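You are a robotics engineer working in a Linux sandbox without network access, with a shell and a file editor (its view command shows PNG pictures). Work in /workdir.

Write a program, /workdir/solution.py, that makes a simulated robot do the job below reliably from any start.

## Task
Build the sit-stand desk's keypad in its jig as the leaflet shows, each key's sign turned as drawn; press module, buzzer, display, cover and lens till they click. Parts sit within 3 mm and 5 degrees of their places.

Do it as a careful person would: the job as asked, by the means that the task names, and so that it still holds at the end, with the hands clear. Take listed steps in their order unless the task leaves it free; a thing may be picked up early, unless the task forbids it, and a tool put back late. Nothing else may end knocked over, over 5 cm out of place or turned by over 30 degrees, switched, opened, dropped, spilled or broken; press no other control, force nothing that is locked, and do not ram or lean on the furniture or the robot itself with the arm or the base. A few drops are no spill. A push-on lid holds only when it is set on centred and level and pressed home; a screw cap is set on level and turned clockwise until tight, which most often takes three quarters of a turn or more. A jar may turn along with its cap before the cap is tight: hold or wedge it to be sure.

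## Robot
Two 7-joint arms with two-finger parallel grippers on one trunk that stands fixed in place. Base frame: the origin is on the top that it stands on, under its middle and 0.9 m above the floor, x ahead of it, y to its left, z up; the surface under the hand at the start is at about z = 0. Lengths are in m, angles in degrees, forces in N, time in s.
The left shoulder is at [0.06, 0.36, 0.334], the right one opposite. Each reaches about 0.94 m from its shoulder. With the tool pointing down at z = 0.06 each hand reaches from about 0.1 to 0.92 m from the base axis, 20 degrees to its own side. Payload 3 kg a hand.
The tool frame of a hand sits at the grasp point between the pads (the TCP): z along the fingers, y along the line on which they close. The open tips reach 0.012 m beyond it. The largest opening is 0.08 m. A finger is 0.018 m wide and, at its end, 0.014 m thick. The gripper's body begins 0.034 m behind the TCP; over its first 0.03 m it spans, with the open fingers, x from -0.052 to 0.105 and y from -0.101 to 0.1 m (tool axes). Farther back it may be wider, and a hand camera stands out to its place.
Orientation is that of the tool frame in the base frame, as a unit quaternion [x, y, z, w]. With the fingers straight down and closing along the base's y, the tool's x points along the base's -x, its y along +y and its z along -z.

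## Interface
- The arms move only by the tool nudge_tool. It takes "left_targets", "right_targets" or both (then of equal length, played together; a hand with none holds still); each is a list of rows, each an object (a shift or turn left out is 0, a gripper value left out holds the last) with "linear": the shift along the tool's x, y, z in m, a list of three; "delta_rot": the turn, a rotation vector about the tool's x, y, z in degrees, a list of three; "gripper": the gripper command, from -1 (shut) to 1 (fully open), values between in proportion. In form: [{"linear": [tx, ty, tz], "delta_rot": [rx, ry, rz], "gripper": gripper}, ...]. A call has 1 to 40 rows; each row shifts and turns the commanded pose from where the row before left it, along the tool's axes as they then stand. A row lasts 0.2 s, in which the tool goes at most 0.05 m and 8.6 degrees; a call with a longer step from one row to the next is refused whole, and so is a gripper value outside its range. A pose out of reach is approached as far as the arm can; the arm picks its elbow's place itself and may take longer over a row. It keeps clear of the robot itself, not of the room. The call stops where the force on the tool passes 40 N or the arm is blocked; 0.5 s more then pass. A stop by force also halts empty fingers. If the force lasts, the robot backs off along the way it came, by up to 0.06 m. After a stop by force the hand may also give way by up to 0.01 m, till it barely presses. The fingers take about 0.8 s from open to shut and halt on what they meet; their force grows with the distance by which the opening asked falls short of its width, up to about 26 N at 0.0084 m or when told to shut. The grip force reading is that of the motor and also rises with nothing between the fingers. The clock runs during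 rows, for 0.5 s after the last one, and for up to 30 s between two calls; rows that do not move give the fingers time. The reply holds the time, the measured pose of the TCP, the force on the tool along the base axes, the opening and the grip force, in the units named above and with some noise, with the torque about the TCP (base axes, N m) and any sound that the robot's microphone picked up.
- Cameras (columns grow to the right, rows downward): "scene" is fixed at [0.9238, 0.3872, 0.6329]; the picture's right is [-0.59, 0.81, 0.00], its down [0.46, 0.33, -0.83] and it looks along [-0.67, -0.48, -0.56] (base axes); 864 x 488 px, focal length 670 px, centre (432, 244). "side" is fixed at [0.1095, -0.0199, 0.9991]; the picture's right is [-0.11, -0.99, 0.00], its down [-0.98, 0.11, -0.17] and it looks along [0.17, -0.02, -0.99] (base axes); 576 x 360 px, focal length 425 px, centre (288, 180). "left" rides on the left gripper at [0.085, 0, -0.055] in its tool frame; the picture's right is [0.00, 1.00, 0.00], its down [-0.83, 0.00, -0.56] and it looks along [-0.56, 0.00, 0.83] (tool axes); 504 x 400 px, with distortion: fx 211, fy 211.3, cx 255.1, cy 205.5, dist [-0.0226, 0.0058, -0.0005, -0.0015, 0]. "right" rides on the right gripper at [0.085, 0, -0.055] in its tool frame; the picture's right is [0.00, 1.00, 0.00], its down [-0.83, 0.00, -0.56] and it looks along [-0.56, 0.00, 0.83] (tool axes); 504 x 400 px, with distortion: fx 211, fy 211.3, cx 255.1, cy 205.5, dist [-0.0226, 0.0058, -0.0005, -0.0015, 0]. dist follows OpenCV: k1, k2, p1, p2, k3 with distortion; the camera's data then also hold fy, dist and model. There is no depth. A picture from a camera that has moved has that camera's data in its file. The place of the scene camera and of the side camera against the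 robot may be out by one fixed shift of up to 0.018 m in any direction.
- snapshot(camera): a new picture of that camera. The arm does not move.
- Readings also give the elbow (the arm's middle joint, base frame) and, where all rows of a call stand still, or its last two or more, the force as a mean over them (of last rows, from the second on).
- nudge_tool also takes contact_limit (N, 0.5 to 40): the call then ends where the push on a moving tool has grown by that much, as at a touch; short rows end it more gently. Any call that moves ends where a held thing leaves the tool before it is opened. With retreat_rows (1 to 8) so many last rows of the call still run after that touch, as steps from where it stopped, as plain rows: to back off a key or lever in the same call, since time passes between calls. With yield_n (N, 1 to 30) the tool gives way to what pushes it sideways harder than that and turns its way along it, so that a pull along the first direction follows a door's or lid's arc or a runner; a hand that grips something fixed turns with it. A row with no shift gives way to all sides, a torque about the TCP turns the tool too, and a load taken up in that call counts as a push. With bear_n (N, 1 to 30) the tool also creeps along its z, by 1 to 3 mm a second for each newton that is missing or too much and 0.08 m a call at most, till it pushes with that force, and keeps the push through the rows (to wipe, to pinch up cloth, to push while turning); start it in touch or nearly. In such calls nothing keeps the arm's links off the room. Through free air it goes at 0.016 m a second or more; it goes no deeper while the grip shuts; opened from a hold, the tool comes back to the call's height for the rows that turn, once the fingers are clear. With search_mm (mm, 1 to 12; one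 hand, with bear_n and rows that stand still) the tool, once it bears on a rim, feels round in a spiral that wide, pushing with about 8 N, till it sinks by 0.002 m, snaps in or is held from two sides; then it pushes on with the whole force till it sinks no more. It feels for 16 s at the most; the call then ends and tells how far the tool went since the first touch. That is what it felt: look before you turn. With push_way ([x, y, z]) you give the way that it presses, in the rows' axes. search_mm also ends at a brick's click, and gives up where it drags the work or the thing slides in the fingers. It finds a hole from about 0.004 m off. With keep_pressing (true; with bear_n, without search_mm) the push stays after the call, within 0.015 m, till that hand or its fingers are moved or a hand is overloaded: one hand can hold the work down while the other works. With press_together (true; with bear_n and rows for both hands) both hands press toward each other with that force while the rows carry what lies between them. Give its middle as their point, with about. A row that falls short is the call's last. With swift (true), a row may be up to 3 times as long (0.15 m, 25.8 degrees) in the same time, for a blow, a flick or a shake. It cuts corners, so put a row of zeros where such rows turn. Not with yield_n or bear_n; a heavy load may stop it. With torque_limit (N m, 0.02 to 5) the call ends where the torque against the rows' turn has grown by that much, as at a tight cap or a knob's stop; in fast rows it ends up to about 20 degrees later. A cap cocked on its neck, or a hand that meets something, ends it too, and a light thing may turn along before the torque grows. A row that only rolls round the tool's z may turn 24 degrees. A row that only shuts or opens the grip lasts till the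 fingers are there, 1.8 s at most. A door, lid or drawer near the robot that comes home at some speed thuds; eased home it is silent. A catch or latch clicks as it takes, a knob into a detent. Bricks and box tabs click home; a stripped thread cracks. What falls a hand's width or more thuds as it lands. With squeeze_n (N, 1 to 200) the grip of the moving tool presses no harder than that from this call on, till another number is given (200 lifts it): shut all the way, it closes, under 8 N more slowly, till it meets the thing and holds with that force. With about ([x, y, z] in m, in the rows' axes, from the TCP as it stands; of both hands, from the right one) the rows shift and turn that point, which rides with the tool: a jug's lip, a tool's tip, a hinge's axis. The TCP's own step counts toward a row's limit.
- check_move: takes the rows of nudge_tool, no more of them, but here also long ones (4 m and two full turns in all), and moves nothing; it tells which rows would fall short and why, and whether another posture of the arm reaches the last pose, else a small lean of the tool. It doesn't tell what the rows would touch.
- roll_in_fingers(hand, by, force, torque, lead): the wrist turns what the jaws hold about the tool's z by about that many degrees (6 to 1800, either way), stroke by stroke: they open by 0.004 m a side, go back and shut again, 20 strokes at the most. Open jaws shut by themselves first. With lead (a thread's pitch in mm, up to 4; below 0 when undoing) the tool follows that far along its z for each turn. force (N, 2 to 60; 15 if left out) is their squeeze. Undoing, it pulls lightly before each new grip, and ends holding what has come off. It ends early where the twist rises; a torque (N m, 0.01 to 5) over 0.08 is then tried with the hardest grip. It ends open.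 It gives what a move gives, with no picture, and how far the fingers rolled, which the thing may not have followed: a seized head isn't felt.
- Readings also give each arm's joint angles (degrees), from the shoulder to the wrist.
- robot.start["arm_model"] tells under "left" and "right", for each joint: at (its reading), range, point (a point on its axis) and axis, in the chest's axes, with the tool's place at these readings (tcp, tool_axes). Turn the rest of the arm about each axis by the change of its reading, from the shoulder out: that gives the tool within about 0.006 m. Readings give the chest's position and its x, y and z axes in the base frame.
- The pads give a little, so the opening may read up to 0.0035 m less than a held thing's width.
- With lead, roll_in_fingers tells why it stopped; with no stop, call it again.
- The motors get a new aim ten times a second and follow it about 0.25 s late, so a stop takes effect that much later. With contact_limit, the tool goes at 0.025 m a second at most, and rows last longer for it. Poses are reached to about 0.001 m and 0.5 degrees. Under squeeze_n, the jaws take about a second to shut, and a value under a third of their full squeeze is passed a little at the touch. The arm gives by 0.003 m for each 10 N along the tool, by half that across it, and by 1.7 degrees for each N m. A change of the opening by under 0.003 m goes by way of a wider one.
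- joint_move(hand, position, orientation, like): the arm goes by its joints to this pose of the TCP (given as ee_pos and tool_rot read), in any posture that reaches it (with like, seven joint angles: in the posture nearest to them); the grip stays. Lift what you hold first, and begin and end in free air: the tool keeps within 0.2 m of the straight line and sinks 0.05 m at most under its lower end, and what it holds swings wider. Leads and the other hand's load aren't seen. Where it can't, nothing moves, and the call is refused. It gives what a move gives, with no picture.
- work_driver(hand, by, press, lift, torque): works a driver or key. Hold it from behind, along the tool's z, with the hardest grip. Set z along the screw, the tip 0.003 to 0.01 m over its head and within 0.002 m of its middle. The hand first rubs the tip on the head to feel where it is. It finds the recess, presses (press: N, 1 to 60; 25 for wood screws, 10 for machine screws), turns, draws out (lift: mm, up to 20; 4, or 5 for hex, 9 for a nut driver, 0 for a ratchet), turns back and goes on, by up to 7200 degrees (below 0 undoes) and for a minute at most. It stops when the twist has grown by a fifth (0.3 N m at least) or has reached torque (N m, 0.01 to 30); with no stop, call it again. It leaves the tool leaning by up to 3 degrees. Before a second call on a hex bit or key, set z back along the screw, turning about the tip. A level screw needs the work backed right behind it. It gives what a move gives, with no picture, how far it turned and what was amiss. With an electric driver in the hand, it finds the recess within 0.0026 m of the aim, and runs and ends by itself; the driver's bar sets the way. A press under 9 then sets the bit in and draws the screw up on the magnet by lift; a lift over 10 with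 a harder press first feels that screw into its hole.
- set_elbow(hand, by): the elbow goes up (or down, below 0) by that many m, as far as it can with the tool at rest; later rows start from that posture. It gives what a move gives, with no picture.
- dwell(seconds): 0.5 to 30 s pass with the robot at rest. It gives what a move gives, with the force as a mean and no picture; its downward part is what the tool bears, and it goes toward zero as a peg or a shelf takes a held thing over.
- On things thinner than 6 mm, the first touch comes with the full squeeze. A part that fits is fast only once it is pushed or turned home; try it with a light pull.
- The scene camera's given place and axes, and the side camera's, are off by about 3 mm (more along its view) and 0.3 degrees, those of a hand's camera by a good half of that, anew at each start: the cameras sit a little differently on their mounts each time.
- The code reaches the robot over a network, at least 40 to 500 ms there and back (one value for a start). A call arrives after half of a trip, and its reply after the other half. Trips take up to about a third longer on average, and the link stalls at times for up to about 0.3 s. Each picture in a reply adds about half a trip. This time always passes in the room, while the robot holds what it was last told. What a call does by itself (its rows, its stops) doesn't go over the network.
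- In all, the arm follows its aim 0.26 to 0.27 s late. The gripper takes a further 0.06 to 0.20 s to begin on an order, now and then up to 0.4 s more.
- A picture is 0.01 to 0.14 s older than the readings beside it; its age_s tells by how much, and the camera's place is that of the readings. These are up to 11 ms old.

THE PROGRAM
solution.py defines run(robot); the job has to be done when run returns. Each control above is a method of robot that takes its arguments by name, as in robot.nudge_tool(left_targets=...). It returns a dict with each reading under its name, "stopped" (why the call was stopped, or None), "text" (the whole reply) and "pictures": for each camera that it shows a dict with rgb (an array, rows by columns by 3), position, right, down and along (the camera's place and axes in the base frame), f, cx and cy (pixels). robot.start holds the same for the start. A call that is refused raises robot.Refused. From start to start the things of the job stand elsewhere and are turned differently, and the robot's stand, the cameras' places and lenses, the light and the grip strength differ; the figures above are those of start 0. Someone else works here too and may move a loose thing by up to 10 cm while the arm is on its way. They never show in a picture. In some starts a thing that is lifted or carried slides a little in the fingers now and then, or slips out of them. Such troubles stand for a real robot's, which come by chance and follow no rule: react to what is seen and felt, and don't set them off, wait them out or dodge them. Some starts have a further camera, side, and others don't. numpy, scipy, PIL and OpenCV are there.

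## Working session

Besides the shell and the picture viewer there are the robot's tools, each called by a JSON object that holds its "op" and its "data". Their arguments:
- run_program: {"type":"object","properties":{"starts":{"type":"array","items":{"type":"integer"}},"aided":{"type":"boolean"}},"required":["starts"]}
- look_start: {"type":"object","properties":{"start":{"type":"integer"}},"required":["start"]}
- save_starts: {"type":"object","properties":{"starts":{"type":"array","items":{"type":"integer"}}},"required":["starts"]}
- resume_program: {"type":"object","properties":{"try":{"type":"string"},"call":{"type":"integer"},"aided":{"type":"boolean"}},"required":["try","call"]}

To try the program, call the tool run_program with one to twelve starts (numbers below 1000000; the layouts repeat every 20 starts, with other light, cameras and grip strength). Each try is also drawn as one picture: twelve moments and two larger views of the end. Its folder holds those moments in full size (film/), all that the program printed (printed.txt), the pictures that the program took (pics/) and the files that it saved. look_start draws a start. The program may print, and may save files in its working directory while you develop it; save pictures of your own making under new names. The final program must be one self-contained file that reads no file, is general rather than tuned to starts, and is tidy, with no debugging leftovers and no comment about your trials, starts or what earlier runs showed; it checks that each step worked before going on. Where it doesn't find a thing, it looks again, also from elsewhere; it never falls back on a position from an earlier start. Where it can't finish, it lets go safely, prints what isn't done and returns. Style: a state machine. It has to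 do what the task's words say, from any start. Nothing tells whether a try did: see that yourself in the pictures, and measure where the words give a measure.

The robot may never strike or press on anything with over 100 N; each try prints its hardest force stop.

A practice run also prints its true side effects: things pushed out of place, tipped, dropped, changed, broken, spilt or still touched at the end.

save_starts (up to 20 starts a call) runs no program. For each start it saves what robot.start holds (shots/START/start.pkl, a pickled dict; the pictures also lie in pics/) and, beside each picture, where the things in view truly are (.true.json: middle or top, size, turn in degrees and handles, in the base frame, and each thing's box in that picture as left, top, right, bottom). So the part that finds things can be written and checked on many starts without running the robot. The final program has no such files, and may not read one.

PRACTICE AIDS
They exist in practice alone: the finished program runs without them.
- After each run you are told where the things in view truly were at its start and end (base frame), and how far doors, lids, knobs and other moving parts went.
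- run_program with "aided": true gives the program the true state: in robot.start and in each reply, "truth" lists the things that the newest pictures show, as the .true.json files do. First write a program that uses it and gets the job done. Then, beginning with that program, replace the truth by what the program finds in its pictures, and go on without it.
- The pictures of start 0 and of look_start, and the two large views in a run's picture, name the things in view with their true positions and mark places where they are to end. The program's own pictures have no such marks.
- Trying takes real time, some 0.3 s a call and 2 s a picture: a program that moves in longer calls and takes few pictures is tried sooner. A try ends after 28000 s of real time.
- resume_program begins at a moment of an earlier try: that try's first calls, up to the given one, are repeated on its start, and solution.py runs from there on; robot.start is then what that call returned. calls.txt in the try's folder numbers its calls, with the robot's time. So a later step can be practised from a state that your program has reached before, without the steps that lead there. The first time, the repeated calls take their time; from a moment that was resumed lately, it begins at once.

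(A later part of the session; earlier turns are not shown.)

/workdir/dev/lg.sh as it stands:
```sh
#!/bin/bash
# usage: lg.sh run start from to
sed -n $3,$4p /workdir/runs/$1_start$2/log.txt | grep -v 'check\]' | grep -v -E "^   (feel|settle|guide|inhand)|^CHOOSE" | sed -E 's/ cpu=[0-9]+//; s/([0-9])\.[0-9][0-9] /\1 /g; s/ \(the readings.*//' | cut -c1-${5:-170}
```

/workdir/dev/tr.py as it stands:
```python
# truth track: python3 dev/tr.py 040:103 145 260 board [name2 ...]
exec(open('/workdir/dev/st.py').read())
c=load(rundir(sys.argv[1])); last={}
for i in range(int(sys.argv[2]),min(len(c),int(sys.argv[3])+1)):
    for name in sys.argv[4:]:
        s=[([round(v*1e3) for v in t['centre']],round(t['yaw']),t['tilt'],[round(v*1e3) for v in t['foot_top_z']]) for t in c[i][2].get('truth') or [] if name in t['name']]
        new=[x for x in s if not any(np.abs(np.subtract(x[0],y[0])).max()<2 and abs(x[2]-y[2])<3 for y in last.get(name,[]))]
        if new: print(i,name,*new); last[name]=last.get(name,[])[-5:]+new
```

{"op": "run_program", "data": {"starts": [119,120,121,122,123,124,125,126,127,128,129,131], "aided": true}}

```text
start 119: the program ran to its end; ended at 1032 s after 958 calls; force stops 1, the hardest at 40 N; side effects: none; picture: runs/042_start119/film.png
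truly, at the start (base frame, m): circuit board middle [0.43, 0.185, 0.019], turned -90.0 degrees; key dome middle [0.485, 0.179, 0.005], turned 150.0 degrees; key dome middle [0.337, 0.37, 0.005], turned 180.0 degrees; key dome middle [0.315, -0.045, 0.013], turned 170.0 degrees; key dome middle [0.294, 0.183, 0.013], turned 8.0 degrees; key frame middle [0.34, 0.085, 0.013], turned -90.0 degrees; arrow keycap middle [0.228, -0.242, 0.016], turned -56.0 degrees; arrow keycap middle [0.337, -0.084, 0.016], turned -79.0 degrees; sit keycap middle [0.202, -0.12, 0.016], turned -5.0 degrees; stand keycap middle [0.284, -0.1, 0.016], turned 119.0 degrees; radio module middle [0.291, 0.255, 0.013], turned 126.0 degrees; buzzer middle [0.371, 0.286, 0.013], turned 24.0 degrees; height display middle [0.365, 0.226, 0.013], turned 167.0 degrees; keypad cover middle [0.43, -0.085, 0.015], turned -90.0 degrees; display lens middle [0.34, -0.212, 0.019], turned -90.0 degrees; keypad leaflet middle [0.616, 0.047, 0.133], turned -92.0 degrees
truly, at the end (base frame, m): circuit board middle [0.25, 0.05, 0.017], turned -90.0 degrees; key dome middle [0.249, 0.004, 0.021], turned 58.0 degrees; key dome middle [0.25, -0.03, 0.021], turned 180.0 degrees; key dome middle [0.251, 0.072, 0.021], turned 169.0 degrees; key dome middle [0.25, 0.038, 0.021], turned 8.0 degrees; key frame middle [0.25, 0.021, 0.021], turned -90.0 degrees; arrow keycap middle [0.25, 0.038, 0.03], turned 90.0 degrees; arrow keycap middle [0.25, 0.072, 0.03], turned -90.0 degrees; sit keycap middle [0.25, 0.004, 0.03], turned -90.0 degrees; stand keycap middle [0.25, -0.03, 0.03], turned -91.0 degrees; radio module middle [0.236, 0.139, 0.021], turned -91.0 degrees; buzzer middle [0.236, 0.107, 0.021], turned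 26.0 degrees; height display middle [0.26, 0.118, 0.021], turned -90.0 degrees; keypad cover middle [0.25, 0.05, 0.023], turned -90.0 degrees; display lens middle [0.26, 0.118, 0.031], turned -90.0 degrees; sponge middle [0.43, 0.51, 0.016]
The keypad is built.

start 120: the program ran to its end; ended at 1095 s after 944 calls; force stops 0; side effects: none; picture: runs/042_start120/film.png
truly, at the start (base frame, m): circuit board middle [0.43, 0.085, 0.019], turned -90.0 degrees; key dome middle [0.428, -0.05, 0.013], turned -112.0 degrees; key dome middle [0.367, 0.257, 0.013], turned 53.0 degrees; key dome middle [0.262, 0.181, 0.013], turned 91.0 degrees; key dome middle [0.305, 0.059, 0.013], turned -161.0 degrees; key frame middle [0.214, 0.258, 0.013], turned -16.0 degrees; arrow keycap middle [0.327, -0.077, 0.016], turned -171.0 degrees; arrow keycap middle [0.2, -0.346, 0.016], turned -29.0 degrees; sit keycap middle [0.341, -0.143, 0.016], turned 82.0 degrees; stand keycap middle [0.358, -0.005, 0.016], turned 141.0 degrees; radio module middle [0.336, 0.106, 0.013], turned -151.0 degrees; buzzer middle [0.368, 0.151, 0.013], turned -95.0 degrees; height display middle [0.284, 0.107, 0.013], turned -11.0 degrees; keypad cover middle [0.453, -0.18, 0.015], turned 87.0 degrees; display lens middle [0.34, -0.312, 0.019], turned -90.0 degrees; spray bottle trigger middle [0.69, 0.22, 0.225], turned to -0.0 degrees (shut 0.0, open 20.0)
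truly, at the end (base frame, m): circuit board middle [0.251, -0.049, 0.017], turned -90.0 degrees; key dome middle [0.251, -0.061, 0.021], turned -111.0 degrees; key dome middle [0.251, -0.128, 0.021], turned -36.0 degrees; key dome middle [0.251, -0.095, 0.021], turned 89.0 degrees; key dome middle [0.25, -0.027, 0.021], turned 93.0 degrees; key frame middle [0.251, -0.078, 0.021], turned -90.0 degrees; arrow keycap middle [0.254, -0.028, 0.031], turned -90.0 degrees; arrow keycap middle [0.251, -0.061, 0.03], turned 90.0 degrees; sit keycap middle [0.251, -0.095, 0.03], turned -90.0 degrees; stand keycap middle [0.254, -0.13, 0.031], turned -91.0 degrees; radio module middle [0.237, 0.04, 0.021], turned -90.0 degrees; buzzer middle [0.237, 0.008, 0.021], turned -100.0 degrees; height display middle [0.261, 0.019, 0.021], turned 90.0 degrees; keypad cover middle [0.281, -0.066, 0.037], turned -122.0 degrees; display lens middle [0.34, -0.312, 0.019], turned -90.0 degrees; keypad shell middle [0.25, -0.05, 0.017], turned -90.0 degrees
truly, parts that move: spray bottle trigger turns from 0 (shut) to 20 (open) degrees: -0 at the start, -0 to -0 on the way, -0 at the end
arrow key: it is no longer in its place
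arrow key: it is no longer in its place
sit key: it is no longer in its place
Traceback (most recent call last):
  File "solution.py", line 2416, in run
    _run(rec)
    ~~~~^^^^^
  File "solution.py", line 2297, in run
    Job(robot).run()
    ~~~~~~~~~~~~~~^^
  File "solution.py", line 1783, in run
    state = getattr(self, state.name.lower())()
  File "solution.py", line 2337, in g
    r=f(*a,**k)
  File "solution.py", line 1993, in review
    bench.loose += [thing] * (thing.score > FOUND)
                   ~~~~~~~~^~~~~~~~~~~~~~~~~~~~~~~
TypeError: can't multiply sequence by non-int of type 'numpy.bool'

start 121: the program ran to its end; ended at 1442 s after 1351 calls; force stops 0; side effects: none; picture: runs/042_start121/film.png
truly, at the start (base frame, m): circuit board middle [0.43, 0.185, 0.019], turned -90.0 degrees; key dome middle [0.239, 0.281, 0.013], turned 90.0 degrees; key dome middle [0.389, 0.057, 0.013], turned -119.0 degrees; key dome middle [0.374, 0.006, 0.013], turned -109.0 degrees; key dome middle [0.337, 0.246, 0.013], turned 18.0 degrees; key frame middle [0.245, 0.359, 0.013], turned -174.0 degrees; arrow keycap middle [0.353, -0.052, 0.016], turned -42.0 degrees; arrow keycap middle [0.265, -0.31, 0.008], turned -172.0 degrees; sit keycap middle [0.428, 0.052, 0.016], turned -103.0 degrees; stand keycap middle [0.371, -0.112, 0.016], turned 26.0 degrees; radio module middle [0.339, 0.107, 0.013], turned 54.0 degrees; buzzer middle [0.325, 0.045, 0.013], turned 61.0 degrees; height display middle [0.29, -0.084, 0.013], turned -5.0 degrees; keypad cover middle [0.43, -0.085, 0.015], turned -90.0 degrees; display lens middle [0.34, -0.212, 0.019], turned -90.0 degrees; spray bottle trigger middle [0.73, 0.375, 0.225], turned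 to -0.0 degrees (shut 0.0, open 20.0)
truly, at the end (base frame, m): circuit board middle [0.251, 0.049, 0.017], turned -90.0 degrees; key dome middle [0.251, 0.071, 0.021], turned 137.0 degrees; key frame middle [0.251, 0.021, 0.021], turned 90.0 degrees; arrow keycap middle [0.251, 0.072, 0.03], turned -90.0 degrees; arrow keycap middle [0.251, 0.038, 0.03], turned 90.0 degrees; sit keycap middle [0.251, 0.004, 0.03], turned -90.0 degrees; stand keycap middle [0.251, -0.03, 0.03], turned -90.0 degrees; radio module middle [0.236, 0.138, 0.021], turned 90.0 degrees; height display middle [0.261, 0.117, 0.021], turned -90.0 degrees; keypad cover middle [0.251, 0.05, 0.023], turned -90.0 degrees; display lens middle [0.261, 0.118, 0.031], turned -90.0 degrees; sponge middle [0.43, 0.51, 0.016]; blue microfibre cloth middle [0.609, -0.45, 0.009]
truly, parts that move: spray bottle trigger turns from 0 (shut) to 20 (open) degrees: -0 at the start, -0 to -0 on the way, -0 at the end
key dome: there is no way to take it
The keypad is built.

start 122: the program ran to its end; ended at 1438 s after 1276 calls; force stops 0; side effects: none; picture: runs/042_start122/film.png
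truly, at the start (base frame, m): circuit board middle [0.38, 0.235, 0.019], turned -90.0 degrees; key dome middle [0.333, 0.448, 0.005], turned 134.0 degrees; key dome middle [0.45, 0.312, 0.005], turned -81.0 degrees; key dome middle [0.149, 0.058, 0.013], turned -95.0 degrees; key dome middle [0.224, 0.349, 0.013], turned -51.0 degrees; key frame middle [0.312, 0.146, 0.013], turned -88.0 degrees; arrow keycap middle [0.433, 0.092, 0.014], turned -77.0 degrees; arrow keycap middle [0.203, -0.136, 0.016], turned -179.0 degrees; sit keycap middle [0.244, -0.158, 0.016], turned 94.0 degrees; stand keycap middle [0.302, -0.054, 0.016], turned -180.0 degrees; radio module middle [0.271, 0.401, 0.013], turned 32.0 degrees; buzzer middle [0.292, 0.285, 0.013], turned 61.0 degrees; height display middle [0.313, 0.337, 0.013], turned 129.0 degrees; keypad cover middle [0.376, -0.137, 0.015], turned -82.0 degrees; display lens middle [0.29, -0.162, 0.019], turned -90.0 degrees; keypad leaflet middle [0.57, 0.054, 0.133], turned -92.0 degrees
truly, at the end (base frame, m): circuit board middle [0.2, 0.1, 0.017], turned -90.0 degrees; key dome middle [0.2, 0.02, 0.021], turned 153.0 degrees; key dome middle [0.2, 0.054, 0.021], turned 4.0 degrees; key dome middle [0.2, 0.122, 0.021], turned -158.0 degrees; key dome middle [0.2, 0.088, 0.021], turned -97.0 degrees; key frame middle [0.2, 0.071, 0.021], turned -90.0 degrees; arrow keycap middle [0.2, 0.088, 0.03], turned 90.0 degrees; arrow keycap middle [0.2, 0.122, 0.03], turned -90.0 degrees; sit keycap middle [0.2, 0.054, 0.03], turned -90.0 degrees; stand keycap middle [0.2, 0.02, 0.03], turned -90.0 degrees; radio module middle [0.186, 0.189, 0.021], turned 90.0 degrees; buzzer middle [0.186, 0.157, 0.021], turned -29.0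 degrees; height display middle [0.211, 0.168, 0.021], turned -90.0 degrees; keypad cover middle [0.2, 0.1, 0.023], turned -90.0 degrees; display lens middle [0.211, 0.168, 0.031], turned -90.0 degrees; blue microfibre cloth middle [0.559, -0.4, 0.009]
truly, parts that move: spray bottle trigger turns from 0 (shut) to 20 (open) degrees: -0 at the start, -0 to -0 on the way, -0 at the end
circuit board: it has slid in the fingers
The keypad is built.

start 123: the program ran to its end; ended at 1412 s after 1105 calls; force stops 0; side effects: none; picture: runs/042_start123/film.png
truly, at the start (base frame, m): circuit board middle [0.43, 0.185, 0.019], turned -90.0 degrees; key dome middle [0.316, 0.346, 0.013], turned 17.0 degrees; key dome middle [0.198, 0.29, 0.013], turned 20.0 degrees; key dome middle [0.358, 0.322, 0.013], turned -6.0 degrees; key dome middle [0.216, 0.203, 0.013], turned -14.0 degrees; key frame middle [0.331, 0.059, 0.013], turned -84.0 degrees; arrow keycap middle [0.359, -0.063, 0.016], turned 19.0 degrees; arrow keycap middle [0.243, -0.186, 0.016], turned -34.0 degrees; sit keycap middle [0.357, -0.156, 0.016], turned 152.0 degrees; stand keycap middle [0.38, -0.301, 0.008], turned 65.0 degrees; radio module middle [0.39, 0.328, 0.013], turned 58.0 degrees; buzzer middle [0.271, 0.321, 0.013], turned -55.0 degrees; height display middle [0.281, 0.191, 0.013], turned 37.0 degrees; keypad cover middle [0.43, -0.085, 0.015], turned -90.0 degrees; display lens middle [0.34, -0.212, 0.019], turned -90.0 degrees; spray bottle trigger middle [0.699, 0.339, 0.225], turned to -0.0 degrees (shut 0.0, open 20.0)
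truly, at the end (base frame, m): circuit board middle [0.25, 0.049, 0.017], turned -90.0 degrees; key dome middle [0.251, 0.003, 0.021], turned 62.0 degrees; key dome middle [0.251, -0.031, 0.021], turned -25.0 degrees; key dome middle [0.251, 0.037, 0.021], turned -97.0 degrees; key dome middle [0.251, 0.071, 0.021], turned -89.0 degrees; key frame middle [0.25, 0.02, 0.021], turned -90.0 degrees; arrow keycap middle [0.25, 0.071, 0.03], turned -89.0 degrees; arrow keycap middle [0.251, 0.037, 0.03], turned 90.0 degrees; sit keycap middle [0.251, 0.003, 0.03], turned -90.0 degrees; stand keycap middle [0.251, -0.031, 0.03], turned -89.0 degrees; radio module middle [0.236, 0.138, 0.021], turned 90.0 degrees; buzzer middle [0.236, 0.106, 0.021], turned -110.0 degrees; height display middle [0.26, 0.117, 0.021], turned 90.0 degrees; keypad cover middle [0.25, 0.05, 0.023], turned -89.0 degrees; display lens middle [0.259, 0.118, 0.031], turned -89.0 degrees; sponge middle [0.43, 0.51, 0.016]
truly, parts that move: spray bottle trigger turns from 0 (shut) to 20 (open) degrees: -0 at the start, -0 to -0 on the way, -0 at the end
buzzer: the fingers did not close on it
arrow key: it has slid in the fingers
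The keypad is built.

start 124: the program ran to its end; ended at 1352 s after 1078 calls; force stops 0; side effects: none; picture: runs/042_start124/film.png
truly, at the start (base frame, m): circuit board middle [0.43, 0.185, 0.019], turned -90.0 degrees; key dome middle [0.485, 0.055, 0.005], turned 66.0 degrees; key dome middle [0.328, 0.373, 0.008], turned 175.0 degrees; key dome middle [0.311, 0.316, 0.013], turned 12.0 degrees; key dome middle [0.199, 0.191, 0.013], turned 62.0 degrees; key frame middle [0.339, 0.051, 0.013], turned 113.0 degrees; arrow keycap middle [0.277, -0.365, 0.008], turned -51.0 degrees; arrow keycap middle [0.358, -0.072, 0.016], turned -56.0 degrees; sit keycap middle [0.332, -0.144, 0.016], turned -178.0 degrees; stand keycap middle [0.27, -0.274, 0.013], turned -121.0 degrees; radio module middle [0.309, 0.175, 0.013], turned -16.0 degrees; buzzer middle [0.494, 0.127, 0.005], turned -168.0 degrees; height display middle [0.372, 0.369, 0.011], turned -94.0 degrees; keypad cover middle [0.443, -0.096, 0.015], turned 89.0 degrees; display lens middle [0.34, -0.212, 0.019], turned -90.0 degrees; spray bottle trigger middle [0.742, 0.386, 0.225], turned to -0.0 degrees (shut 0.0, open 20.0)
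truly, at the end (base frame, m): circuit board middle [0.249, 0.051, 0.017], turned -90.0 degrees; key dome middle [0.248, -0.029, 0.021], turned -94.0 degrees; key dome middle [0.249, 0.004, 0.021], turned 92.0 degrees; key dome middle [0.249, 0.073, 0.021], turned -29.0 degrees; key frame middle [0.249, 0.022, 0.021], turned 90.0 degrees; arrow keycap middle [0.249, 0.039, 0.03], turned 90.0 degrees; arrow keycap middle [0.249, 0.073, 0.03], turned -90.0 degrees; sit keycap middle [0.249, 0.005, 0.03], turned -90.0 degrees; stand keycap middle [0.249, -0.029, 0.03], turned -90.0 degrees; radio module middle [0.235, 0.14, 0.021], turned -91.0 degrees; height display middle [0.26, 0.119, 0.021], turned 90.0 degrees; keypad cover middle [0.25, 0.051, 0.023], turned -90.0 degrees; display lens middle [0.26, 0.118, 0.031], turned -91.0 degrees; sponge middle [0.43, 0.51, 0.016]; blue microfibre cloth middle [0.609, -0.45, 0.009]
truly, parts that move: spray bottle trigger turns from 0 (shut) to 20 (open) degrees: -0 at the start, -0 to -0 on the way, -0 at the end
key dome: the fingers did not close on it
The keypad is built.

start 125: the program ran to its end; ended at 2122 s after 1660 calls; force stops 0; side effects: none; picture: runs/042_start125/film.png
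truly, at the start (base frame, m): circuit board middle [0.43, 0.185, 0.019], turned -90.0 degrees; key dome middle [0.204, 0.194, 0.013], turned 24.0 degrees; key dome middle [0.389, 0.358, 0.013], turned 143.0 degrees; key dome middle [0.334, 0.373, 0.008], turned 176.0 degrees; key dome middle [0.487, 0.233, 0.005], turned -4.0 degrees; key frame middle [0.342, 0.106, 0.013], turned -72.0 degrees; arrow keycap middle [0.344, -0.034, 0.016], turned -127.0 degrees; arrow keycap middle [0.276, -0.185, 0.016], turned 10.0 degrees; sit keycap middle [0.222, -0.268, 0.014], turned 72.0 degrees; stand keycap middle [0.305, -0.308, 0.008], turned -161.0 degrees; radio module middle [0.488, 0.201, 0.005], turned 59.0 degrees; buzzer middle [0.34, 0.24, 0.013], turned 48.0 degrees; height display middle [0.4, 0.315, 0.013], turned -175.0 degrees; keypad cover middle [0.44, -0.148, 0.015], turned -100.0 degrees; display lens middle [0.34, -0.212, 0.019], turned -90.0 degrees; spray bottle trigger middle [0.703, 0.368, 0.225], turned to -0.0 degrees (shut 0.0, open 20.0)
truly, at the end (base frame, m): circuit board middle [0.251, 0.05, 0.017], turned -90.0 degrees; key dome middle [0.251, 0.073, 0.021], turned -51.0 degrees; key dome middle [0.251, 0.004, 0.021], turned -161.0 degrees; key dome middle [0.251, -0.03, 0.021], turned -34.0 degrees; key dome middle [0.252, 0.039, 0.021], turned -96.0 degrees; key frame middle [0.25, 0.022, 0.021], turned -91.0 degrees; arrow keycap middle [0.251, 0.073, 0.03], turned -90.0 degrees; arrow keycap middle [0.251, 0.039, 0.03], turned 89.0 degrees; sit keycap middle [0.25, 0.005, 0.03], turned -91.0 degrees; stand keycap middle [0.25, -0.029, 0.03], turned -91.0 degrees; radio module middle [0.237, 0.139, 0.021], turned 91.0 degrees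; buzzer middle [0.237, 0.107, 0.021], turned 94.0 degrees; height display middle [0.261, 0.118, 0.021], turned -90.0 degrees; keypad cover middle [0.251, 0.051, 0.023], turned -91.0 degrees; display lens middle [0.262, 0.119, 0.032], turned -91.0 degrees; sponge middle [0.43, 0.51, 0.016]
truly, parts that move: spray bottle trigger turns from 0 (shut) to 20 (open) degrees: -0 at the start, -0 to -0 on the way, -0 at the end
radio module: the fingers did not close on it
radio module: the fingers did not close on it
lens: it is not home
The keypad is built.

start 126: the program ran to its end; ended at 1474 s after 1046 calls; force stops 0; side effects: none; picture: runs/042_start126/film.png
truly, at the start (base frame, m): circuit board middle [0.43, 0.085, 0.019], turned -90.0 degrees; key dome middle [0.205, 0.174, 0.013], turned 42.0 degrees; key dome middle [0.342, 0.33, 0.005], turned 96.0 degrees; key dome middle [0.383, 0.205, 0.013], turned 71.0 degrees; key dome middle [0.304, 0.227, 0.013], turned 159.0 degrees; key frame middle [0.355, 0.036, 0.013], turned -85.0 degrees; arrow keycap middle [0.432, -0.338, 0.016], turned 27.0 degrees; arrow keycap middle [0.295, -0.285, 0.016], turned 97.0 degrees; sit keycap middle [0.331, -0.201, 0.016], turned -117.0 degrees; stand keycap middle [0.348, -0.439, 0.008], turned 126.0 degrees; radio module middle [0.375, -0.141, 0.013], turned 121.0 degrees; buzzer middle [0.484, 0.109, 0.005], turned 84.0 degrees; height display middle [0.201, 0.246, 0.013], turned -120.0 degrees; keypad cover middle [0.43, -0.185, 0.015], turned -90.0 degrees; display lens middle [0.34, -0.312, 0.019], turned -90.0 degrees; spray bottle trigger middle [0.671, 0.258, 0.225], turned to -0.0 degrees (shut 0.0, open 20.0)
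truly, at the end (base frame, m): circuit board middle [0.25, -0.049, 0.017], turned -90.0 degrees; key dome middle [0.25, -0.129, 0.021], turned 173.0 degrees; key frame middle [0.25, -0.078, 0.021], turned -90.0 degrees; arrow keycap middle [0.25, -0.061, 0.03], turned 90.0 degrees; arrow keycap middle [0.25, -0.027, 0.03], turned -90.0 degrees; sit keycap middle [0.25, -0.095, 0.03], turned -90.0 degrees; stand keycap middle [0.25, -0.129, 0.03], turned -90.0 degrees; radio module middle [0.236, 0.04, 0.021], turned -89.0 degrees; buzzer middle [0.236, 0.008, 0.021], turned -6.0 degrees; height display middle [0.261, 0.019, 0.021], turned 90.0 degrees; keypad cover middle [0.25, -0.05, 0.023], turned -90.0 degrees; display lens middle [0.26, 0.018, 0.031], turned -90.0 degrees; sponge middle [0.43, 0.41, 0.016]; blue microfibre cloth middle [0.609, -0.55, 0.009]
truly, parts that move: spray bottle trigger turns from 0 (shut) to 20 (open) degrees: -0 at the start, -0 to -0 on the way, -0 at the end
The keypad is built.

start 127: the program ran to its end; ended at 1388 s after 1015 calls; force stops 0; side effects: none; picture: runs/042_start127/film.png
truly, at the start (base frame, m): circuit board middle [0.43, 0.185, 0.019], turned -90.0 degrees; key dome middle [0.3, 0.326, 0.013], turned -1.0 degrees; key dome middle [0.23, 0.3, 0.013], turned 38.0 degrees; key dome middle [0.335, -0.039, 0.013], turned -34.0 degrees; key dome middle [0.186, 0.233, 0.008], turned 90.0 degrees; key frame middle [0.354, 0.171, 0.013], turned -90.0 degrees; arrow keycap middle [0.252, -0.312, 0.008], turned 136.0 degrees; arrow keycap middle [0.216, -0.266, 0.015], turned 161.0 degrees; sit keycap middle [0.26, -0.195, 0.016], turned 103.0 degrees; stand keycap middle [0.365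, -0.123, 0.016], turned -40.0 degrees; radio module middle [0.267, 0.351, 0.013], turned 152.0 degrees; buzzer middle [0.355, 0.293, 0.013], turned 46.0 degrees; height display middle [0.339, 0.378, 0.009], turned 19.0 degrees; keypad cover middle [0.43, -0.085, 0.015], turned -90.0 degrees; display lens middle [0.34, -0.212, 0.019], turned -90.0 degrees; spray bottle trigger middle [0.707, 0.34, 0.225], turned to -0.0 degrees (shut 0.0, open 20.0)
truly, at the end (base frame, m): circuit board middle [0.25, 0.05, 0.017], turned -90.0 degrees; key dome middle [0.25, 0.038, 0.021], turned 30.0 degrees; key dome middle [0.25, 0.004, 0.021], turned 9.0 degrees; key dome middle [0.249, 0.072, 0.021], turned 11.0 degrees; key dome middle [0.25, -0.03, 0.021], turned 169.0 degrees; key frame middle [0.25, 0.022, 0.021], turned -90.0 degrees; arrow keycap middle [0.25, 0.072, 0.03], turned -90.0 degrees; arrow keycap middle [0.25, 0.039, 0.03], turned 90.0 degrees; sit keycap middle [0.25, 0.005, 0.03], turned -90.0 degrees; stand keycap middle [0.25, -0.03, 0.03], turned -90.0 degrees; radio module middle [0.235, 0.139, 0.021], turned 90.0 degrees; height display middle [0.26, 0.118, 0.021], turned -91.0 degrees; keypad cover middle [0.25, 0.05, 0.023], turned -90.0 degrees; display lens middle [0.26, 0.118, 0.031], turned -90.0 degrees; sponge middle [0.43, 0.51, 0.016]; blue microfibre cloth middle [0.609, -0.45, 0.009]
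truly, parts that move: spray bottle trigger turns from 0 (shut) to 20 (open) degrees: -0 at the start, -0 to -0 on the way, -0 at the end
The keypad is built.

start 128: the program ran to its end; ended at 1126 s after 847 calls; force stops 0; side effects: none; picture: runs/042_start128/film.png
truly, at the start (base frame, m): circuit board middle [0.43, 0.085, 0.019], turned -90.0 degrees; key dome middle [0.457, 0.213, 0.013], turned -174.0 degrees; key dome middle [0.199, -0.063, 0.013], turned 103.0 degrees; key dome middle [0.305, -0.185, 0.013], turned -25.0 degrees; key dome middle [0.348, 0.23, 0.013], turned -56.0 degrees; key frame middle [0.34, -0.015, 0.013], turned -90.0 degrees; arrow keycap middle [0.394, -0.318, 0.016], turned -75.0 degrees; arrow keycap middle [0.229, -0.191, 0.016], turned -102.0 degrees; sit keycap middle [0.314, -0.143, 0.016], turned 27.0 degrees; stand keycap middle [0.214, -0.234, 0.016], turned -90.0 degrees; radio module middle [0.362, -0.151, 0.013], turned 16.0 degrees; buzzer middle [0.196, 0.177, 0.013], turned 38.0 degrees; height display middle [0.298, 0.275, 0.01], turned 55.0 degrees; keypad cover middle [0.422, -0.147, 0.015], turned 93.0 degrees; display lens middle [0.34, -0.312, 0.019], turned -90.0 degrees; keypad leaflet middle [0.617, -0.023, 0.133], turned -89.0 degrees
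truly, at the end (base frame, m): circuit board middle [0.251, -0.051, 0.017], turned -90.0 degrees; key dome middle [0.25, -0.131, 0.021], turned 96.0 degrees; key dome middle [0.251, -0.029, 0.021], turned 12.0 degrees; key dome middle [0.251, -0.063, 0.021], turned -25.0 degrees; key dome middle [0.251, -0.097, 0.021], turned -56.0 degrees; key frame middle [0.25, -0.079, 0.021], turned -91.0 degrees; arrow keycap middle [0.251, -0.062, 0.03], turned 90.0 degrees; arrow keycap middle [0.25, -0.028, 0.03], turned -90.0 degrees; sit keycap middle [0.25, -0.096, 0.03], turned -90.0 degrees; stand keycap middle [0.25, -0.13, 0.03], turned -90.0 degrees; radio module middle [0.236, 0.039, 0.021], turned 90.0 degrees; buzzer middle [0.236, 0.007, 0.021], turned 38.0 degrees; height display middle [0.261, 0.017, 0.021], turned 90.0 degrees; keypad cover middle [0.25, -0.05, 0.023], turned -90.0 degrees; display lens middle [0.26, 0.018, 0.031], turned -90.0 degrees
The keypad is built.

start 129: the program ran to its end; ended at 2089 s after 1389 calls; force stops 0; side effects: none; picture: runs/042_start129/film.png
truly, at the start (base frame, m): circuit board middle [0.43, 0.185, 0.019], turned -90.0 degrees; key dome middle [0.255, 0.424, 0.005], turned 177.0 degrees; key dome middle [0.236, 0.326, 0.013], turned 95.0 degrees; key dome middle [0.263, 0.245, 0.013], turned -157.0 degrees; key dome middle [0.316, 0.213, 0.013], turned 83.0 degrees; key frame middle [0.34, 0.085, 0.013], turned -90.0 degrees; arrow keycap middle [0.26, -0.368, 0.008], turned 107.0 degrees; arrow keycap middle [0.234, -0.236, 0.016], turned 12.0 degrees; sit keycap middle [0.315, -0.026, 0.016], turned 101.0 degrees; stand keycap middle [0.28, -0.211, 0.016], turned 26.0 degrees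; radio module middle [0.391, 0.322, 0.013], turned -148.0 degrees; buzzer middle [0.502, 0.267, 0.005], turned 118.0 degrees; height display middle [0.339, 0.353, 0.013], turned -133.0 degrees; keypad cover middle [0.43, -0.085, 0.015], turned -90.0 degrees; display lens middle [0.34, -0.212, 0.019], turned -90.0 degrees; spray bottle trigger middle [0.693, 0.392, 0.225], turned to -0.0 degrees (shut 0.0, open 20.0)
truly, at the end (base frame, m): circuit board middle [0.249, 0.049, 0.017], turned -90.0 degrees; key dome middle [0.249, -0.031, 0.021], turned 147.0 degrees; key dome middle [0.249, 0.003, 0.021], turned 65.0 degrees; key dome middle [0.249, 0.037, 0.021], turned -157.0 degrees; key dome middle [0.25, 0.071, 0.021], turned 7.0 degrees; key frame middle [0.249, 0.02, 0.021], turned -90.0 degrees; arrow keycap middle [0.25, 0.037, 0.03], turned 90.0 degrees; arrow keycap middle [0.25, 0.071, 0.03], turned -90.0 degrees; sit keycap middle [0.25, 0.003, 0.03], turned -90.0 degrees; stand keycap middle [0.249, -0.031, 0.03], turned -90.0 degrees; radio module middle [0.235, 0.138, 0.021], turned -90.0 degrees; height display middle [0.26, 0.117, 0.021], turned -90.0 degrees; keypad cover middle [0.25, 0.05, 0.023], turned -90.0 degrees; display lens middle [0.349, 0.048, 0.011], turned -149.0 degrees; sponge middle [0.43, 0.51, 0.016]; spray bottle middle [0.676, 0.424, 0.135], turned 118.0 degrees
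truly, parts that move: spray bottle trigger turns from 0 (shut) to 20 (open) degrees: -0 at the start, -0 to -0 on the way, -0 at the end
Not done: lens

start 131: the program ran to its end; ended at 1082 s after 905 calls; force stops 0; side effects: none; picture: runs/042_start131/film.png
truly, at the start (base frame, m): circuit board middle [0.43, 0.085, 0.019], turned -90.0 degrees; key dome middle [0.222, 0.204, 0.013], turned 178.0 degrees; key dome middle [0.343, -0.106, 0.013], turned -127.0 degrees; key dome middle [0.406, -0.051, 0.013], turned 105.0 degrees; key dome middle [0.359, 0.122, 0.013], turned -64.0 degrees; key frame middle [0.34, -0.015, 0.013], turned -90.0 degrees; arrow keycap middle [0.293, -0.321, 0.016], turned 91.0 degrees; arrow keycap middle [0.188, -0.312, 0.014], turned -19.0 degrees; sit keycap middle [0.414, -0.32, 0.016], turned -157.0 degrees; stand keycap middle [0.301, -0.226, 0.016], turned -166.0 degrees; radio module middle [0.229, 0.239, 0.013], turned 162.0 degrees; buzzer middle [0.306, 0.146, 0.013], turned -77.0 degrees; height display middle [0.22, 0.329, 0.005], turned -18.0 degrees; keypad cover middle [0.43, -0.185, 0.015], turned -90.0 degrees; display lens middle [0.34, -0.312, 0.019], turned -90.0 degrees; spray bottle trigger middle [0.684, 0.307, 0.225], turned to -0.0 degrees (shut 0.0, open 20.0)
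truly, at the end (base frame, m): circuit board middle [0.25, -0.051, 0.017], turned -90.0 degrees; key dome middle [0.25, -0.13, 0.021], turned -178.0 degrees; key dome middle [0.25, -0.029, 0.021], turned 172.0 degrees; key dome middle [0.25, -0.063, 0.021], turned 180.0 degrees; key dome middle [0.251, -0.096, 0.021], turned -84.0 degrees; key frame middle [0.25, -0.079, 0.021], turned -90.0 degrees; arrow keycap middle [0.25, -0.028, 0.03], turned -91.0 degrees; arrow keycap middle [0.25, -0.062, 0.03], turned 90.0 degrees; sit keycap middle [0.25, -0.096, 0.03], turned -91.0 degrees; stand keycap middle [0.249, -0.13, 0.03], turned -91.0 degrees; radio module middle [0.235, 0.038, 0.021], turned 90.0 degrees; height display middle [0.26, 0.018, 0.021], turned 91.0 degrees; keypad cover middle [0.25, -0.05, 0.023], turned -91.0 degrees; display lens middle [0.261, 0.018, 0.031], turned 89.0 degrees; sponge middle [0.43, 0.41, 0.016]
truly, parts that move: spray bottle trigger turns from 0 (shut) to 20 (open) degrees: -0 at the start, -0 to -0 on the way, -0 at the end
The keypad is built.
```

```bash
cd /workdir; python3 dev/summ.py 042 | sed -E 's/stopped in row [0-9]+ \((right|left) hand\): the held thing le[a-z]*/SLIP/g' | cut -c1-1100
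```

```text
== 042_start119 real s 1395 cpu s 117 calls 958
  survey 123, board/r 91 [L21 INSPE2 CARRY2 RECOV1 SEARC1 L36:SLIP], module/r 168 [L62 INSPE4 CARRY2 RECOV1 SEARC3 LAY_D2 L82:DROP], buzzer/r 43, display/r 56 w2 [L173 PRESS1], dome/r 34 w1, dome/r 38 w1, dome/l 40, dome/l 36, frame/l 35, arrow/l 35 w1, arrow/l 50 w2, sit/l 84 w1 [L393 INSPE3 CARRY2 RECOV1 SEARC1 L409:DROP], stand/l 42 w1, cover/l 37, lens/l 113 [L501 INSPE3 CARRY2 RECOV1 SEARC1 LAY_D1 PRESS1 L516:DROP], survey 0 [L565  L567:The keypad is built.]
== 042_start120 real s 1489 cpu s 155 calls 944
  survey 133, board/r 113 w1 [L21 INSPE2 CARRY2 RECOV1 SEARC1 L36:DROP], module/r 35, buzzer/r 68 [L93 INSPE2 CARRY2 RECOV1 SEARC1 L109:DROP], display/r 38 w1, dome/r 34, dome/r 32, dome/r 38 w1, dome/l 41, frame/r 144 w2 [L263 INSPE3 CARRY2 RECOV1 SEARC1 LAY_D1 L288:DROP], arrow/r 41 w1, arrow/r 78 w1 [L370 INSPE2 LAY_D1], sit/r 52 w1, stand/r 55 w12, cover/l 156 [L470 INSPE2 LAY_D1 RECOV1 SEARC2 L513:DROP; L524:it is no longer in its place; L527:it is no longer in its place; L530:it is no longer in its place; CRASH ne 2297, in run | Job(robot).run() | ~~~~~~~~~~~~~~^^ | File "solution.py", line 1783, in run | state = getattr(self, state.name.lower())() | File "solution.py", line 2337, in g | r=f(*a,**k) | File "solution.py", line 1993, in review | bench.loose += [thing] * (thing.score > FOUND) | ~~~~~~~~^~~~~~~~~~~~~~~~~~~~~~~ | TypeError: can't multiply sequence by non-int of type 'numpy.bool' | real s 1489 cpu s 155 calls 944]
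== 042_start121 real s 2019 cpu s 423 calls 1350
  survey 132, board/r 107 [L21 INSPE2 CARRY2 RECOV1 SEARC1 L36:DROP], module/r 102 [L63 SEARC1], buzzer/l 99 [L89 SEARC1], display/l 48 [L116 INSPE2 SEARC1], dome/r 139 [L147 SEARC2 INSPE2 CARRY2 RECOV1 L164:DROP], dome/l 97 [L191 SEARC1], dome/r 103 [L217 SEARC1], dome/r 251 [L243 INSPE2 SEARC3 L250:there is no way to take it; unw], frame/r 63 w1 c16 [L281  unw], arrow/r 50 w1 [L335  unw], arrow/l 75 w2, sit/l 43 w1, stand/l 37, cover/l 45 w1, lens/l 45 [L475 PRESS1], survey 0 [L504  L506:The keypad is built.]
== 042_start122 real s 1904 cpu s 324 calls 1276
  survey 128, board/r 117 c8 [L23 INSPE4 CARRY3 RECOV1 SEARC1 L38:DROP; L72:it has slid in the fingers], module/r 65 c28 [L81 INSPE2 LAY_D1], buzzer/r 30, display/r 33, dome/r 60 c8 [L200 INSPE2 CARRY2 RECOV1 SEARC1 L215:DROP], dome/r 137 c12 [L250 INSPE3 CARRY2 RECOV1 SEARC1 LAY_D1 L265:DROP], dome/l 180 [L321 INSPE4 LAY_D3 SEARC3], dome/l 222 [L401 INSPE5 LAY_D3 SEARC2 unw], frame/l 41, arrow/r 155 w1 c20 [L517 INSPE4 LAY_D2 CARRY2 RECOV1 SEARC1 L568:DROP], arrow/r 65 [L612 INSPE2 LAY_D1], sit/l 73 [L650  unw], stand/l 39 w1, cover/r 51, lens/r 32, survey 0 [L765  L767:The keypad is built.]
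== 042_start123 real s 1719 cpu s 156 calls 1105
  survey 148, board/r 149 [L21 INSPE3 CARRY2 RECOV1 SEARC1 LAY_D1 L38:DROP], module/r 36, buzzer/r 186 [L103 INSPE3 RECOV2 SEARC3 CARRY2 L115:the fingers did not close on it; L136:DROP], display/r 75 [L165 INSPE2 LAY_D1], dome/r 36, dome/l 48, dome/r 48, dome/r 75 [L274 INSPE2 LAY_D1], frame/r 50 w1, arrow/r 122 [L347 INSPE3 CARRY3 LAY_D1 RECOV1 SEARC1 L363:it has slid in the fingers; L383:SLIP], arrow/l 156 w1 [L410 INSPE3 CARRY2 RECOV1 SEARC1 LAY_D1 L425:DROP; unw], sit/l 46 w1, stand/r 73 w12, cover/r 106 [L526 INSPE2 CARRY2 RECOV1 SEARC1 L554:DROP], lens/r 50 [L592 PRESS1], survey 0 [L621  L623:The keypad is built.]
== 042_start124 real s 1602 cpu s 136 calls 1078
  survey 143, board/r 141 [L21 INSPE3 CARRY2 RECOV1 SEARC1 LAY_D1 L36:DROP], module/r 41, buzzer/l 150 c7 [L106 INSPE4 LAY_D2 SEARC2], display/l 127 [L178 INSPE3 CARRY2 RECOV1 SEARC1 LAY_D1 L194:DROP], dome/r 54, dome/r 60 [L261 INSPE2 RECOV1 SEARC1 L273:the fingers did not close on it], dome/r 124 [L300 SEARC1], dome/l 101 [L327 INSPE2 LAY_D1 SEARC1], frame/l 43, arrow/l 43 w1, arrow/l 49 w1, sit/l 54 w12, stand/l 86 [L484 INSPE2 CARRY2 RECOV1 SEARC1 L501:DROP], cover/l 64 w1, lens/r 63 w1 [L565 PRESS1], survey 0 [L596  L598:The keypad is built.]
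== 042_start125 real s 2362 cpu s 370 calls 1660
  survey 143, board/r 159 w1 [L21 INSPE3 CARRY2 RECOV1 SEARC1 LAY_D1 L38:DROP], module/r 675 c23 [L81 INSPE13 LAY_D3 CARRY2 RECOV3 SEARC8 L119:DROP; L136:the fingers did not close on it; L156:the fingers did not close on it; unw], buzzer/r 48 [L269  unw], display/r 41 w1, dome/r 42 w1, dome/l 56 w1, dome/l 86 w1 [L372 INSPE2 CARRY2 RECOV1 SEARC1 L388:DROP], dome/l 86 [L418 INSPE2 LAY_D1 SEARC1], frame/l 94 w1 [L459 INSPE2 CARRY2 RECOV1 SEARC1 L485:DROP], arrow/l 43 w1, arrow/l 126 w1 [L553 INSPE3 CARRY2 RECOV1 SEARC1 LAY_D1 L572:DROP], sit/l 155 w1 [L618 INSPE4 LAY_D2 CARRY2 RECOV1 SEARC1 L651:DROP], stand/l 43 w1, cover/l 107 w2 [L728 INSPE2 CARRY2 RECOV1 SEARC1 L754:DROP], lens/l 209 [L798 INSPE4 CARRY3 RECOV2 SEARC1 LAY_D1 INSER2 PRESS3 L813:DROP; L882:it is not home], survey 0 [L909  L911:The keypad is built.]
== 042_start126 real s 1717 cpu s 181 calls 1046
  survey 160, board/r 72, module/r 46, buzzer/l 91 [L68 INSPE2], display/r 245 [L98 INSPE3 CARRY2 RECOV1 SEARC2 LAY_D1 L113:DROP], dome/r 40, dome/r 40, dome/l 49, dome/l 88 [L230 INSPE2 CARRY2 RECOV1 SEARC1 L245:DROP], frame/l 96 [L273 INSPE2 CARRY2 RECOV1 SEARC1 L299:SLIP], arrow/l 146 w1 [L336 INSPE3 CARRY2 RECOV1 SEARC1 L352:DROP], arrow/l 93 w1 [L387 INSPE2 LAY_D1], sit/l 46 w1, stand/r 60 w1, cover/r 150 [L480 INSPE3 CARRY2 RECOV1 SEARC1 LAY_D1 L505:DROP], lens/r 44, survey 0 [L583  L585:The keypad is built.]
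== 042_start127 real s 1571 cpu s 136 calls 1015
  survey 167, board/r 124 [L21 INSPE2 CARRY2 RECOV1 SEARC1 L39:DROP], module/r 40, buzzer/r 41, display/l 54, dome/l 42, dome/r 53, dome/r 45, dome/r 147 [L214 INSPE4 LAY_D2 SEARC2], frame/r 51, arrow/l 76, arrow/l 78 [L337 INSPE2 LAY_D1], sit/l 57 w1, stand/l 129 [L402 INSPE3 CARRY2 RECOV1 SEARC1 LAY_D1 L418:DROP], cover/l 50, lens/r 225 [L495 INSPE3 CARRY2 RECOV1 SEARC2 LAY_D1 L510:DROP], survey 0 [L556  L558:The keypad is built.]
== 042_start128 real s 1416 cpu s 121 calls 847
  survey 153, board/r 124 w1 [L21 INSPE2 CARRY2 RECOV1 SEARC1 L37:DROP], module/r 40, buzzer/r 38, display/r 68 [L113 INSPE2 PRESS1], dome/r 49 w1, dome/r 38, dome/r 41, dome/l 51, frame/l 46, arrow/l 45 w1, arrow/r 57 w1, sit/r 49 w1, stand/l 64 w1, cover/l 196 w1 [L388 INSPE4 CARRY2 RECOV1 SEARC2 LAY_D1 L413:DROP], lens/l 60 [L478  unw], survey 0 [L504  L506:The keypad is built.]
== 042_start129 real s 3724 cpu s 1864 calls 1389
  survey 123, board/r 161 [L21 INSPE4 CARRY2 RECOV1 SEARC1 LAY_D2 L36:DROP], module/r 56 [L92 INSPE2], buzzer/r 132 [L123 INSPE3 LAY_D2 SEARC2], display/r 32, dome/r 38, dome/r 31, dome/r 39 w1, dome/r 60 [L294 INSPE2 LAY_D1], frame/r 41 w1, arrow/l 55 c18 [L370 INSPE2], arrow/l 53 w1 [L414  unw], sit/l 40 w1, stand/l 41 w1, cover/l 38, lens/l 1140 [L534 INSPE17 RECOV1 SEARC13 LAY_D12 L550:DROP; unw; unw; unw; L813:lens]
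== 042_start131 real s 1429 cpu s 106 calls 905
  survey 141, board/r 83 [L21 INSPE2 SEARC1], module/r 35, buzzer/r 68 [L74 INSPE2 CARRY2 RECOV1 SEARC1 L89:DROP], display/r 78 [L117 INSPE2 LAY_D1], dome/r 35, dome/r 39, dome/r 35, dome/r 73 [L232 INSPE2 CARRY2 RECOV1 SEARC1 L247:DROP], frame/r 42, arrow/l 61 w1, arrow/r 96 w1 [L332 INSPE2 LAY_D1 SEARC1], sit/r 41 w1, stand/l 51, cover/l 60 w12, lens/l 135 w1 [L464 INSPE3 CARRY2 RECOV1 SEARC1 LAY_D1 PRESS1 L480:DROP], survey 0 [L530  L532:The keypad is built.]
```

```bash
cd /workdir && dev/lg.sh 042 129 534 700 140 | grep -v "^   bear"; python3 dev/tr.py 042:129 870 1389 lens | head -70
```

```text
NEXT_STEP #887 t=939.7 left cover
   plan left lens direct cost 0.8 open 41 grasp 340 -212 30 0 0 -90.13
INSPECT #889 t=939.7 left lens
   measure lens 339 -211 16 -0 0 90 0 moved 0.4 2
   plan left lens direct cost -0.9 open 41 grasp 339 -211 30 -0 0 -89.71
PICK #898 t=946.6 left lens
   closed 25.7
CARRY #907 t=957.6 left lens
   INJECT 12 12 [('display lens', [0.294, 0.092, 0.016], -89.0, 159)]
PRINT lens: DROP
RECOVER #910 t=962.6 left lens
SEARCH #913 t=966.1 left lens
   found lens 291 92 11 -0 20 90 0.63
   plan left lens shift cost 1.7 open 63 grasp 295 92 26 -0 37 0.67
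INSPECT #923 t=972.4 left lens
   measure lens 295 91 18 6 -159 93 0 moved 7.4 2
   plan left lens shift cost 23.1 open 63 grasp 297 91 25 -1 48 1.30
PICK #932 t=990.2 left lens
   closed 49.1
LAY_DOWN #941 t=1004.6 left lens
SEARCH #948 t=1016.1 left lens
   found lens 350 34 13 -156 -88 -91 0.65
   plan left lens shift cost 34.1 open 63 grasp 350 34 21 0 0 -119.57
INSPECT #957 t=1020.8 left lens
   measure lens 350 34 13 -14 179 38 0 moved 0.3 2
   plan left lens shift cost 28.1 open 63 grasp 350 35 22 -8 4 -119.01
PICK #965 t=1054.5 left lens
   closed 48.7
LAY_DOWN #975 t=1096.7 left lens
SEARCH #982 t=1107.1 left lens
   found lens 350 47 13 -177 28 -48 0.90
   plan left lens shift cost 29.3 open 63 grasp 349 48 23 -8 -5 -59.77
INSPECT #991 t=1110.7 left lens
   measure lens 350 47 14 -177 -32 -9 0 moved 0.5 2
   plan left lens shift cost 27.7 open 63 grasp 349 48 23 -8 -5 -59.55
PICK #999 t=1144.6 left lens
   closed 48.7
LAY_DOWN #1009 t=1186.7 left lens
SEARCH #1016 t=1195.7 left lens
   found lens 348 49 13 -155 -90 30 0.84
   plan left lens shift cost 29.3 open 63 grasp 348 50 23 -8 -5 -60.03
INSPECT #1025 t=1199.4 left lens
   measure lens 348 49 13 177 29 -11 0 moved 0.4 2
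   plan left lens shift cost 27.7 open 63 grasp 348 50 22 -8 -5 -59.66
PICK #1033 t=1233.3 left lens
   closed 48.6
LAY_DOWN #1043 t=1275.4 left lens
   [1053 set_e] left hand out of reach, approached as far as the arm can: row 1
   unwound left 373 8 49 43 25 -60 [24.0, 49.0, 31.0, 100.0, -25.0, 91.0, 9.0] -> 379 150 300 -0 0 0 [15.0, -28.0, 17.0, 151.0, 10.0, 57.0, 
SEARCH #1054 t=1290.2 left lens
   found lens 350 46 14 -178 22 -44 0.80
   plan left lens shift cost 12.1 open 59 grasp 347 52 21 -0 -0 -59.79
INSPECT #1063 t=1294.4 left lens
   measure lens 349 46 14 22 178 135 0 moved 0.4 2
   plan left lens shift cost 28.1 open 63 grasp 349 47 23 -8 -5 -59.70
PICK #1071 t=1330.3 left lens
   closed 48.6
LAY_DOWN #1080 t=1372.0 left lens
SEARCH #1087 t=1380.8 left lens
   found lens 350 49 13 -178 -22 -15 0.78
   plan left lens shift cost 29.3 open 63 grasp 349 50 22 -8 -5 -59.55
INSPECT #1096 t=1384.4 left lens
   measure lens 349 50 14 -90 -153 88 0 moved 0.8 2
   plan left lens shift cost 29.4 open 69 grasp 349 50 21 0 0 -41.89
INSPECT #1104 t=1418.3 left lens
   measure lens 350 49 14 -90 -154 89 0 moved 0.6 2
   plan left lens shift cost 27.9 open 69 grasp 349 49 21 0 0 -41.86
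PICK #1113 t=1429.8 left lens
   closed 54.2
LAY_DOWN #1121 t=1444.5 left lens
SEARCH #1127 t=1451.7 left lens
   found lens 349 43 13 -179 -16 -6 0.83
   plan left lens shift cost 29.3 open 63 grasp 348 44 23 -9 -2 -73.66
INSPECT #1136 t=1455.5 left lens
   measure lens 349 43 13 -85 -158 106 0 moved 0.5 2
   plan left lens shift cost 27.6 open 63 grasp 348 44 23 -9 -2 -73.74
PICK #1144 t=1489.8 left lens
   closed 48.8
LAY_DOWN #1152 t=1529.9 left lens
SEARCH #1159 t=1539.5 left lens
   found lens 350 49 13 -174 42 -57 0.90
   plan left lens shift cost 29.3 open 63 grasp 350 50 23 -8 -4 -60.17
INSPECT #1168 t=1543.1 left lens
   measure lens 350 49 13 124 129 62 0 moved 0.2 2
   plan left lens shift cost 27.7 open 63 grasp 350 50 22 -8 -5 -59.82
PICK #1176 t=1577.8 left lens
   closed 49.0
870 lens ([340, -212, 19], -90, 0, [16, 22])
907 lens ([340, -212, 32], -90, 2, [28, 36])
909 lens ([294, 92, 16], -89, 159, [8, 24])
941 lens ([294, 93, 28], -89, 159, [20, 36])
944 lens ([353, 41, 31], 150, 126, [18, 44])
945 lens ([353, 42, 24], 150, 126, [11, 37])
946 lens ([355, 42, 21], 150, 126, [8, 34])
947 lens ([351, 34, 11], 150, 180, [8, 14])
975 lens ([350, 35, 23], 151, 180, [20, 26])
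978 lens ([355, 37, 32], -150, 120, [18, 45])
979 lens ([355, 38, 27], -150, 120, [13, 40])
980 lens ([355, 39, 21], -150, 120, [8, 35])
981 lens ([350, 48, 11], -150, 180, [8, 14])
1009 lens ([350, 47, 23], -150, 180, [20, 26])
1012 lens ([355, 40, 33], -150, 119, [20, 47])
1013 lens ([354, 40, 27], -150, 120, [13, 40])
1014 lens ([354, 41, 21], -150, 120, [8, 35])
1043 lens ([349, 49, 22], -150, 180, [19, 25])
1046 lens ([357, 38, 32], -150, 120, [18, 45])
1047 lens ([355, 38, 26], -150, 120, [12, 39])
1048 lens ([355, 38, 21], -150, 120, [8, 35])
1049 lens ([350, 47, 11], -150, 180, [8, 14])
1080 lens ([350, 48, 24], -150, 180, [21, 28])
1083 lens ([355, 38, 32], -150, 120, [19, 46])
1084 lens ([355, 42, 26], -150, 120, [12, 39])
1085 lens ([355, 41, 21], -150, 120, [8, 35])
1086 lens ([350, 50, 11], -150, 180, [8, 14])
1124 lens ([356, 38, 31], -161, 130, [14, 49])
1125 lens ([356, 38, 26], -161, 130, [8, 43])
1126 lens ([349, 44, 11], -164, 180, [8, 14])
1152 lens ([349, 43, 23], -164, 180, [20, 26])
1155 lens ([357, 42, 33], -150, 120, [20, 47])
1156 lens ([356, 42, 27], -150, 120, [13, 40])
1157 lens ([356, 41, 21], -150, 120, [8, 35])
1158 lens ([351, 49, 11], -150, 180, [8, 14])
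1185 lens ([349, 49, 23], -150, 180, [20, 26])
1188 lens ([354, 38, 34], -150, 120, [21, 47])
1189 lens ([354, 39, 26], -150, 120, [13, 39])
1231 lens ([354, 39, 21], -150, 121, [8, 35])
1232 lens ([349, 47, 11], -150, 180, [8, 14])
1278 lens ([349, 47, 23], -150, 180, [20, 26])
1281 lens ([356, 38, 32], -150, 120, [19, 45])
1283 lens ([356, 39, 21], -150, 120, [8, 35])
1284 lens ([351, 47, 11], -150, 180, [8, 14])
1315 lens ([356, 41, 32], -150, 130, [19, 44])
1316 lens ([355, 40, 25], -150, 130, [12, 37])
1317 lens ([356, 40, 20], -150, 130, [8, 33])
1346 lens ([351, 47, 24], -150, 180, [21, 27])
1349 lens ([352, 39, 32], -150, 120, [19, 46])
1350 lens ([354, 39, 26], -150, 120, [12, 39])
1351 lens ([354, 40, 22], -150, 121, [9, 35])
1352 lens ([349, 48, 11], -150, 180, [8, 14])
1384 lens ([349, 49, 22], -149, 180, [19, 25])
```

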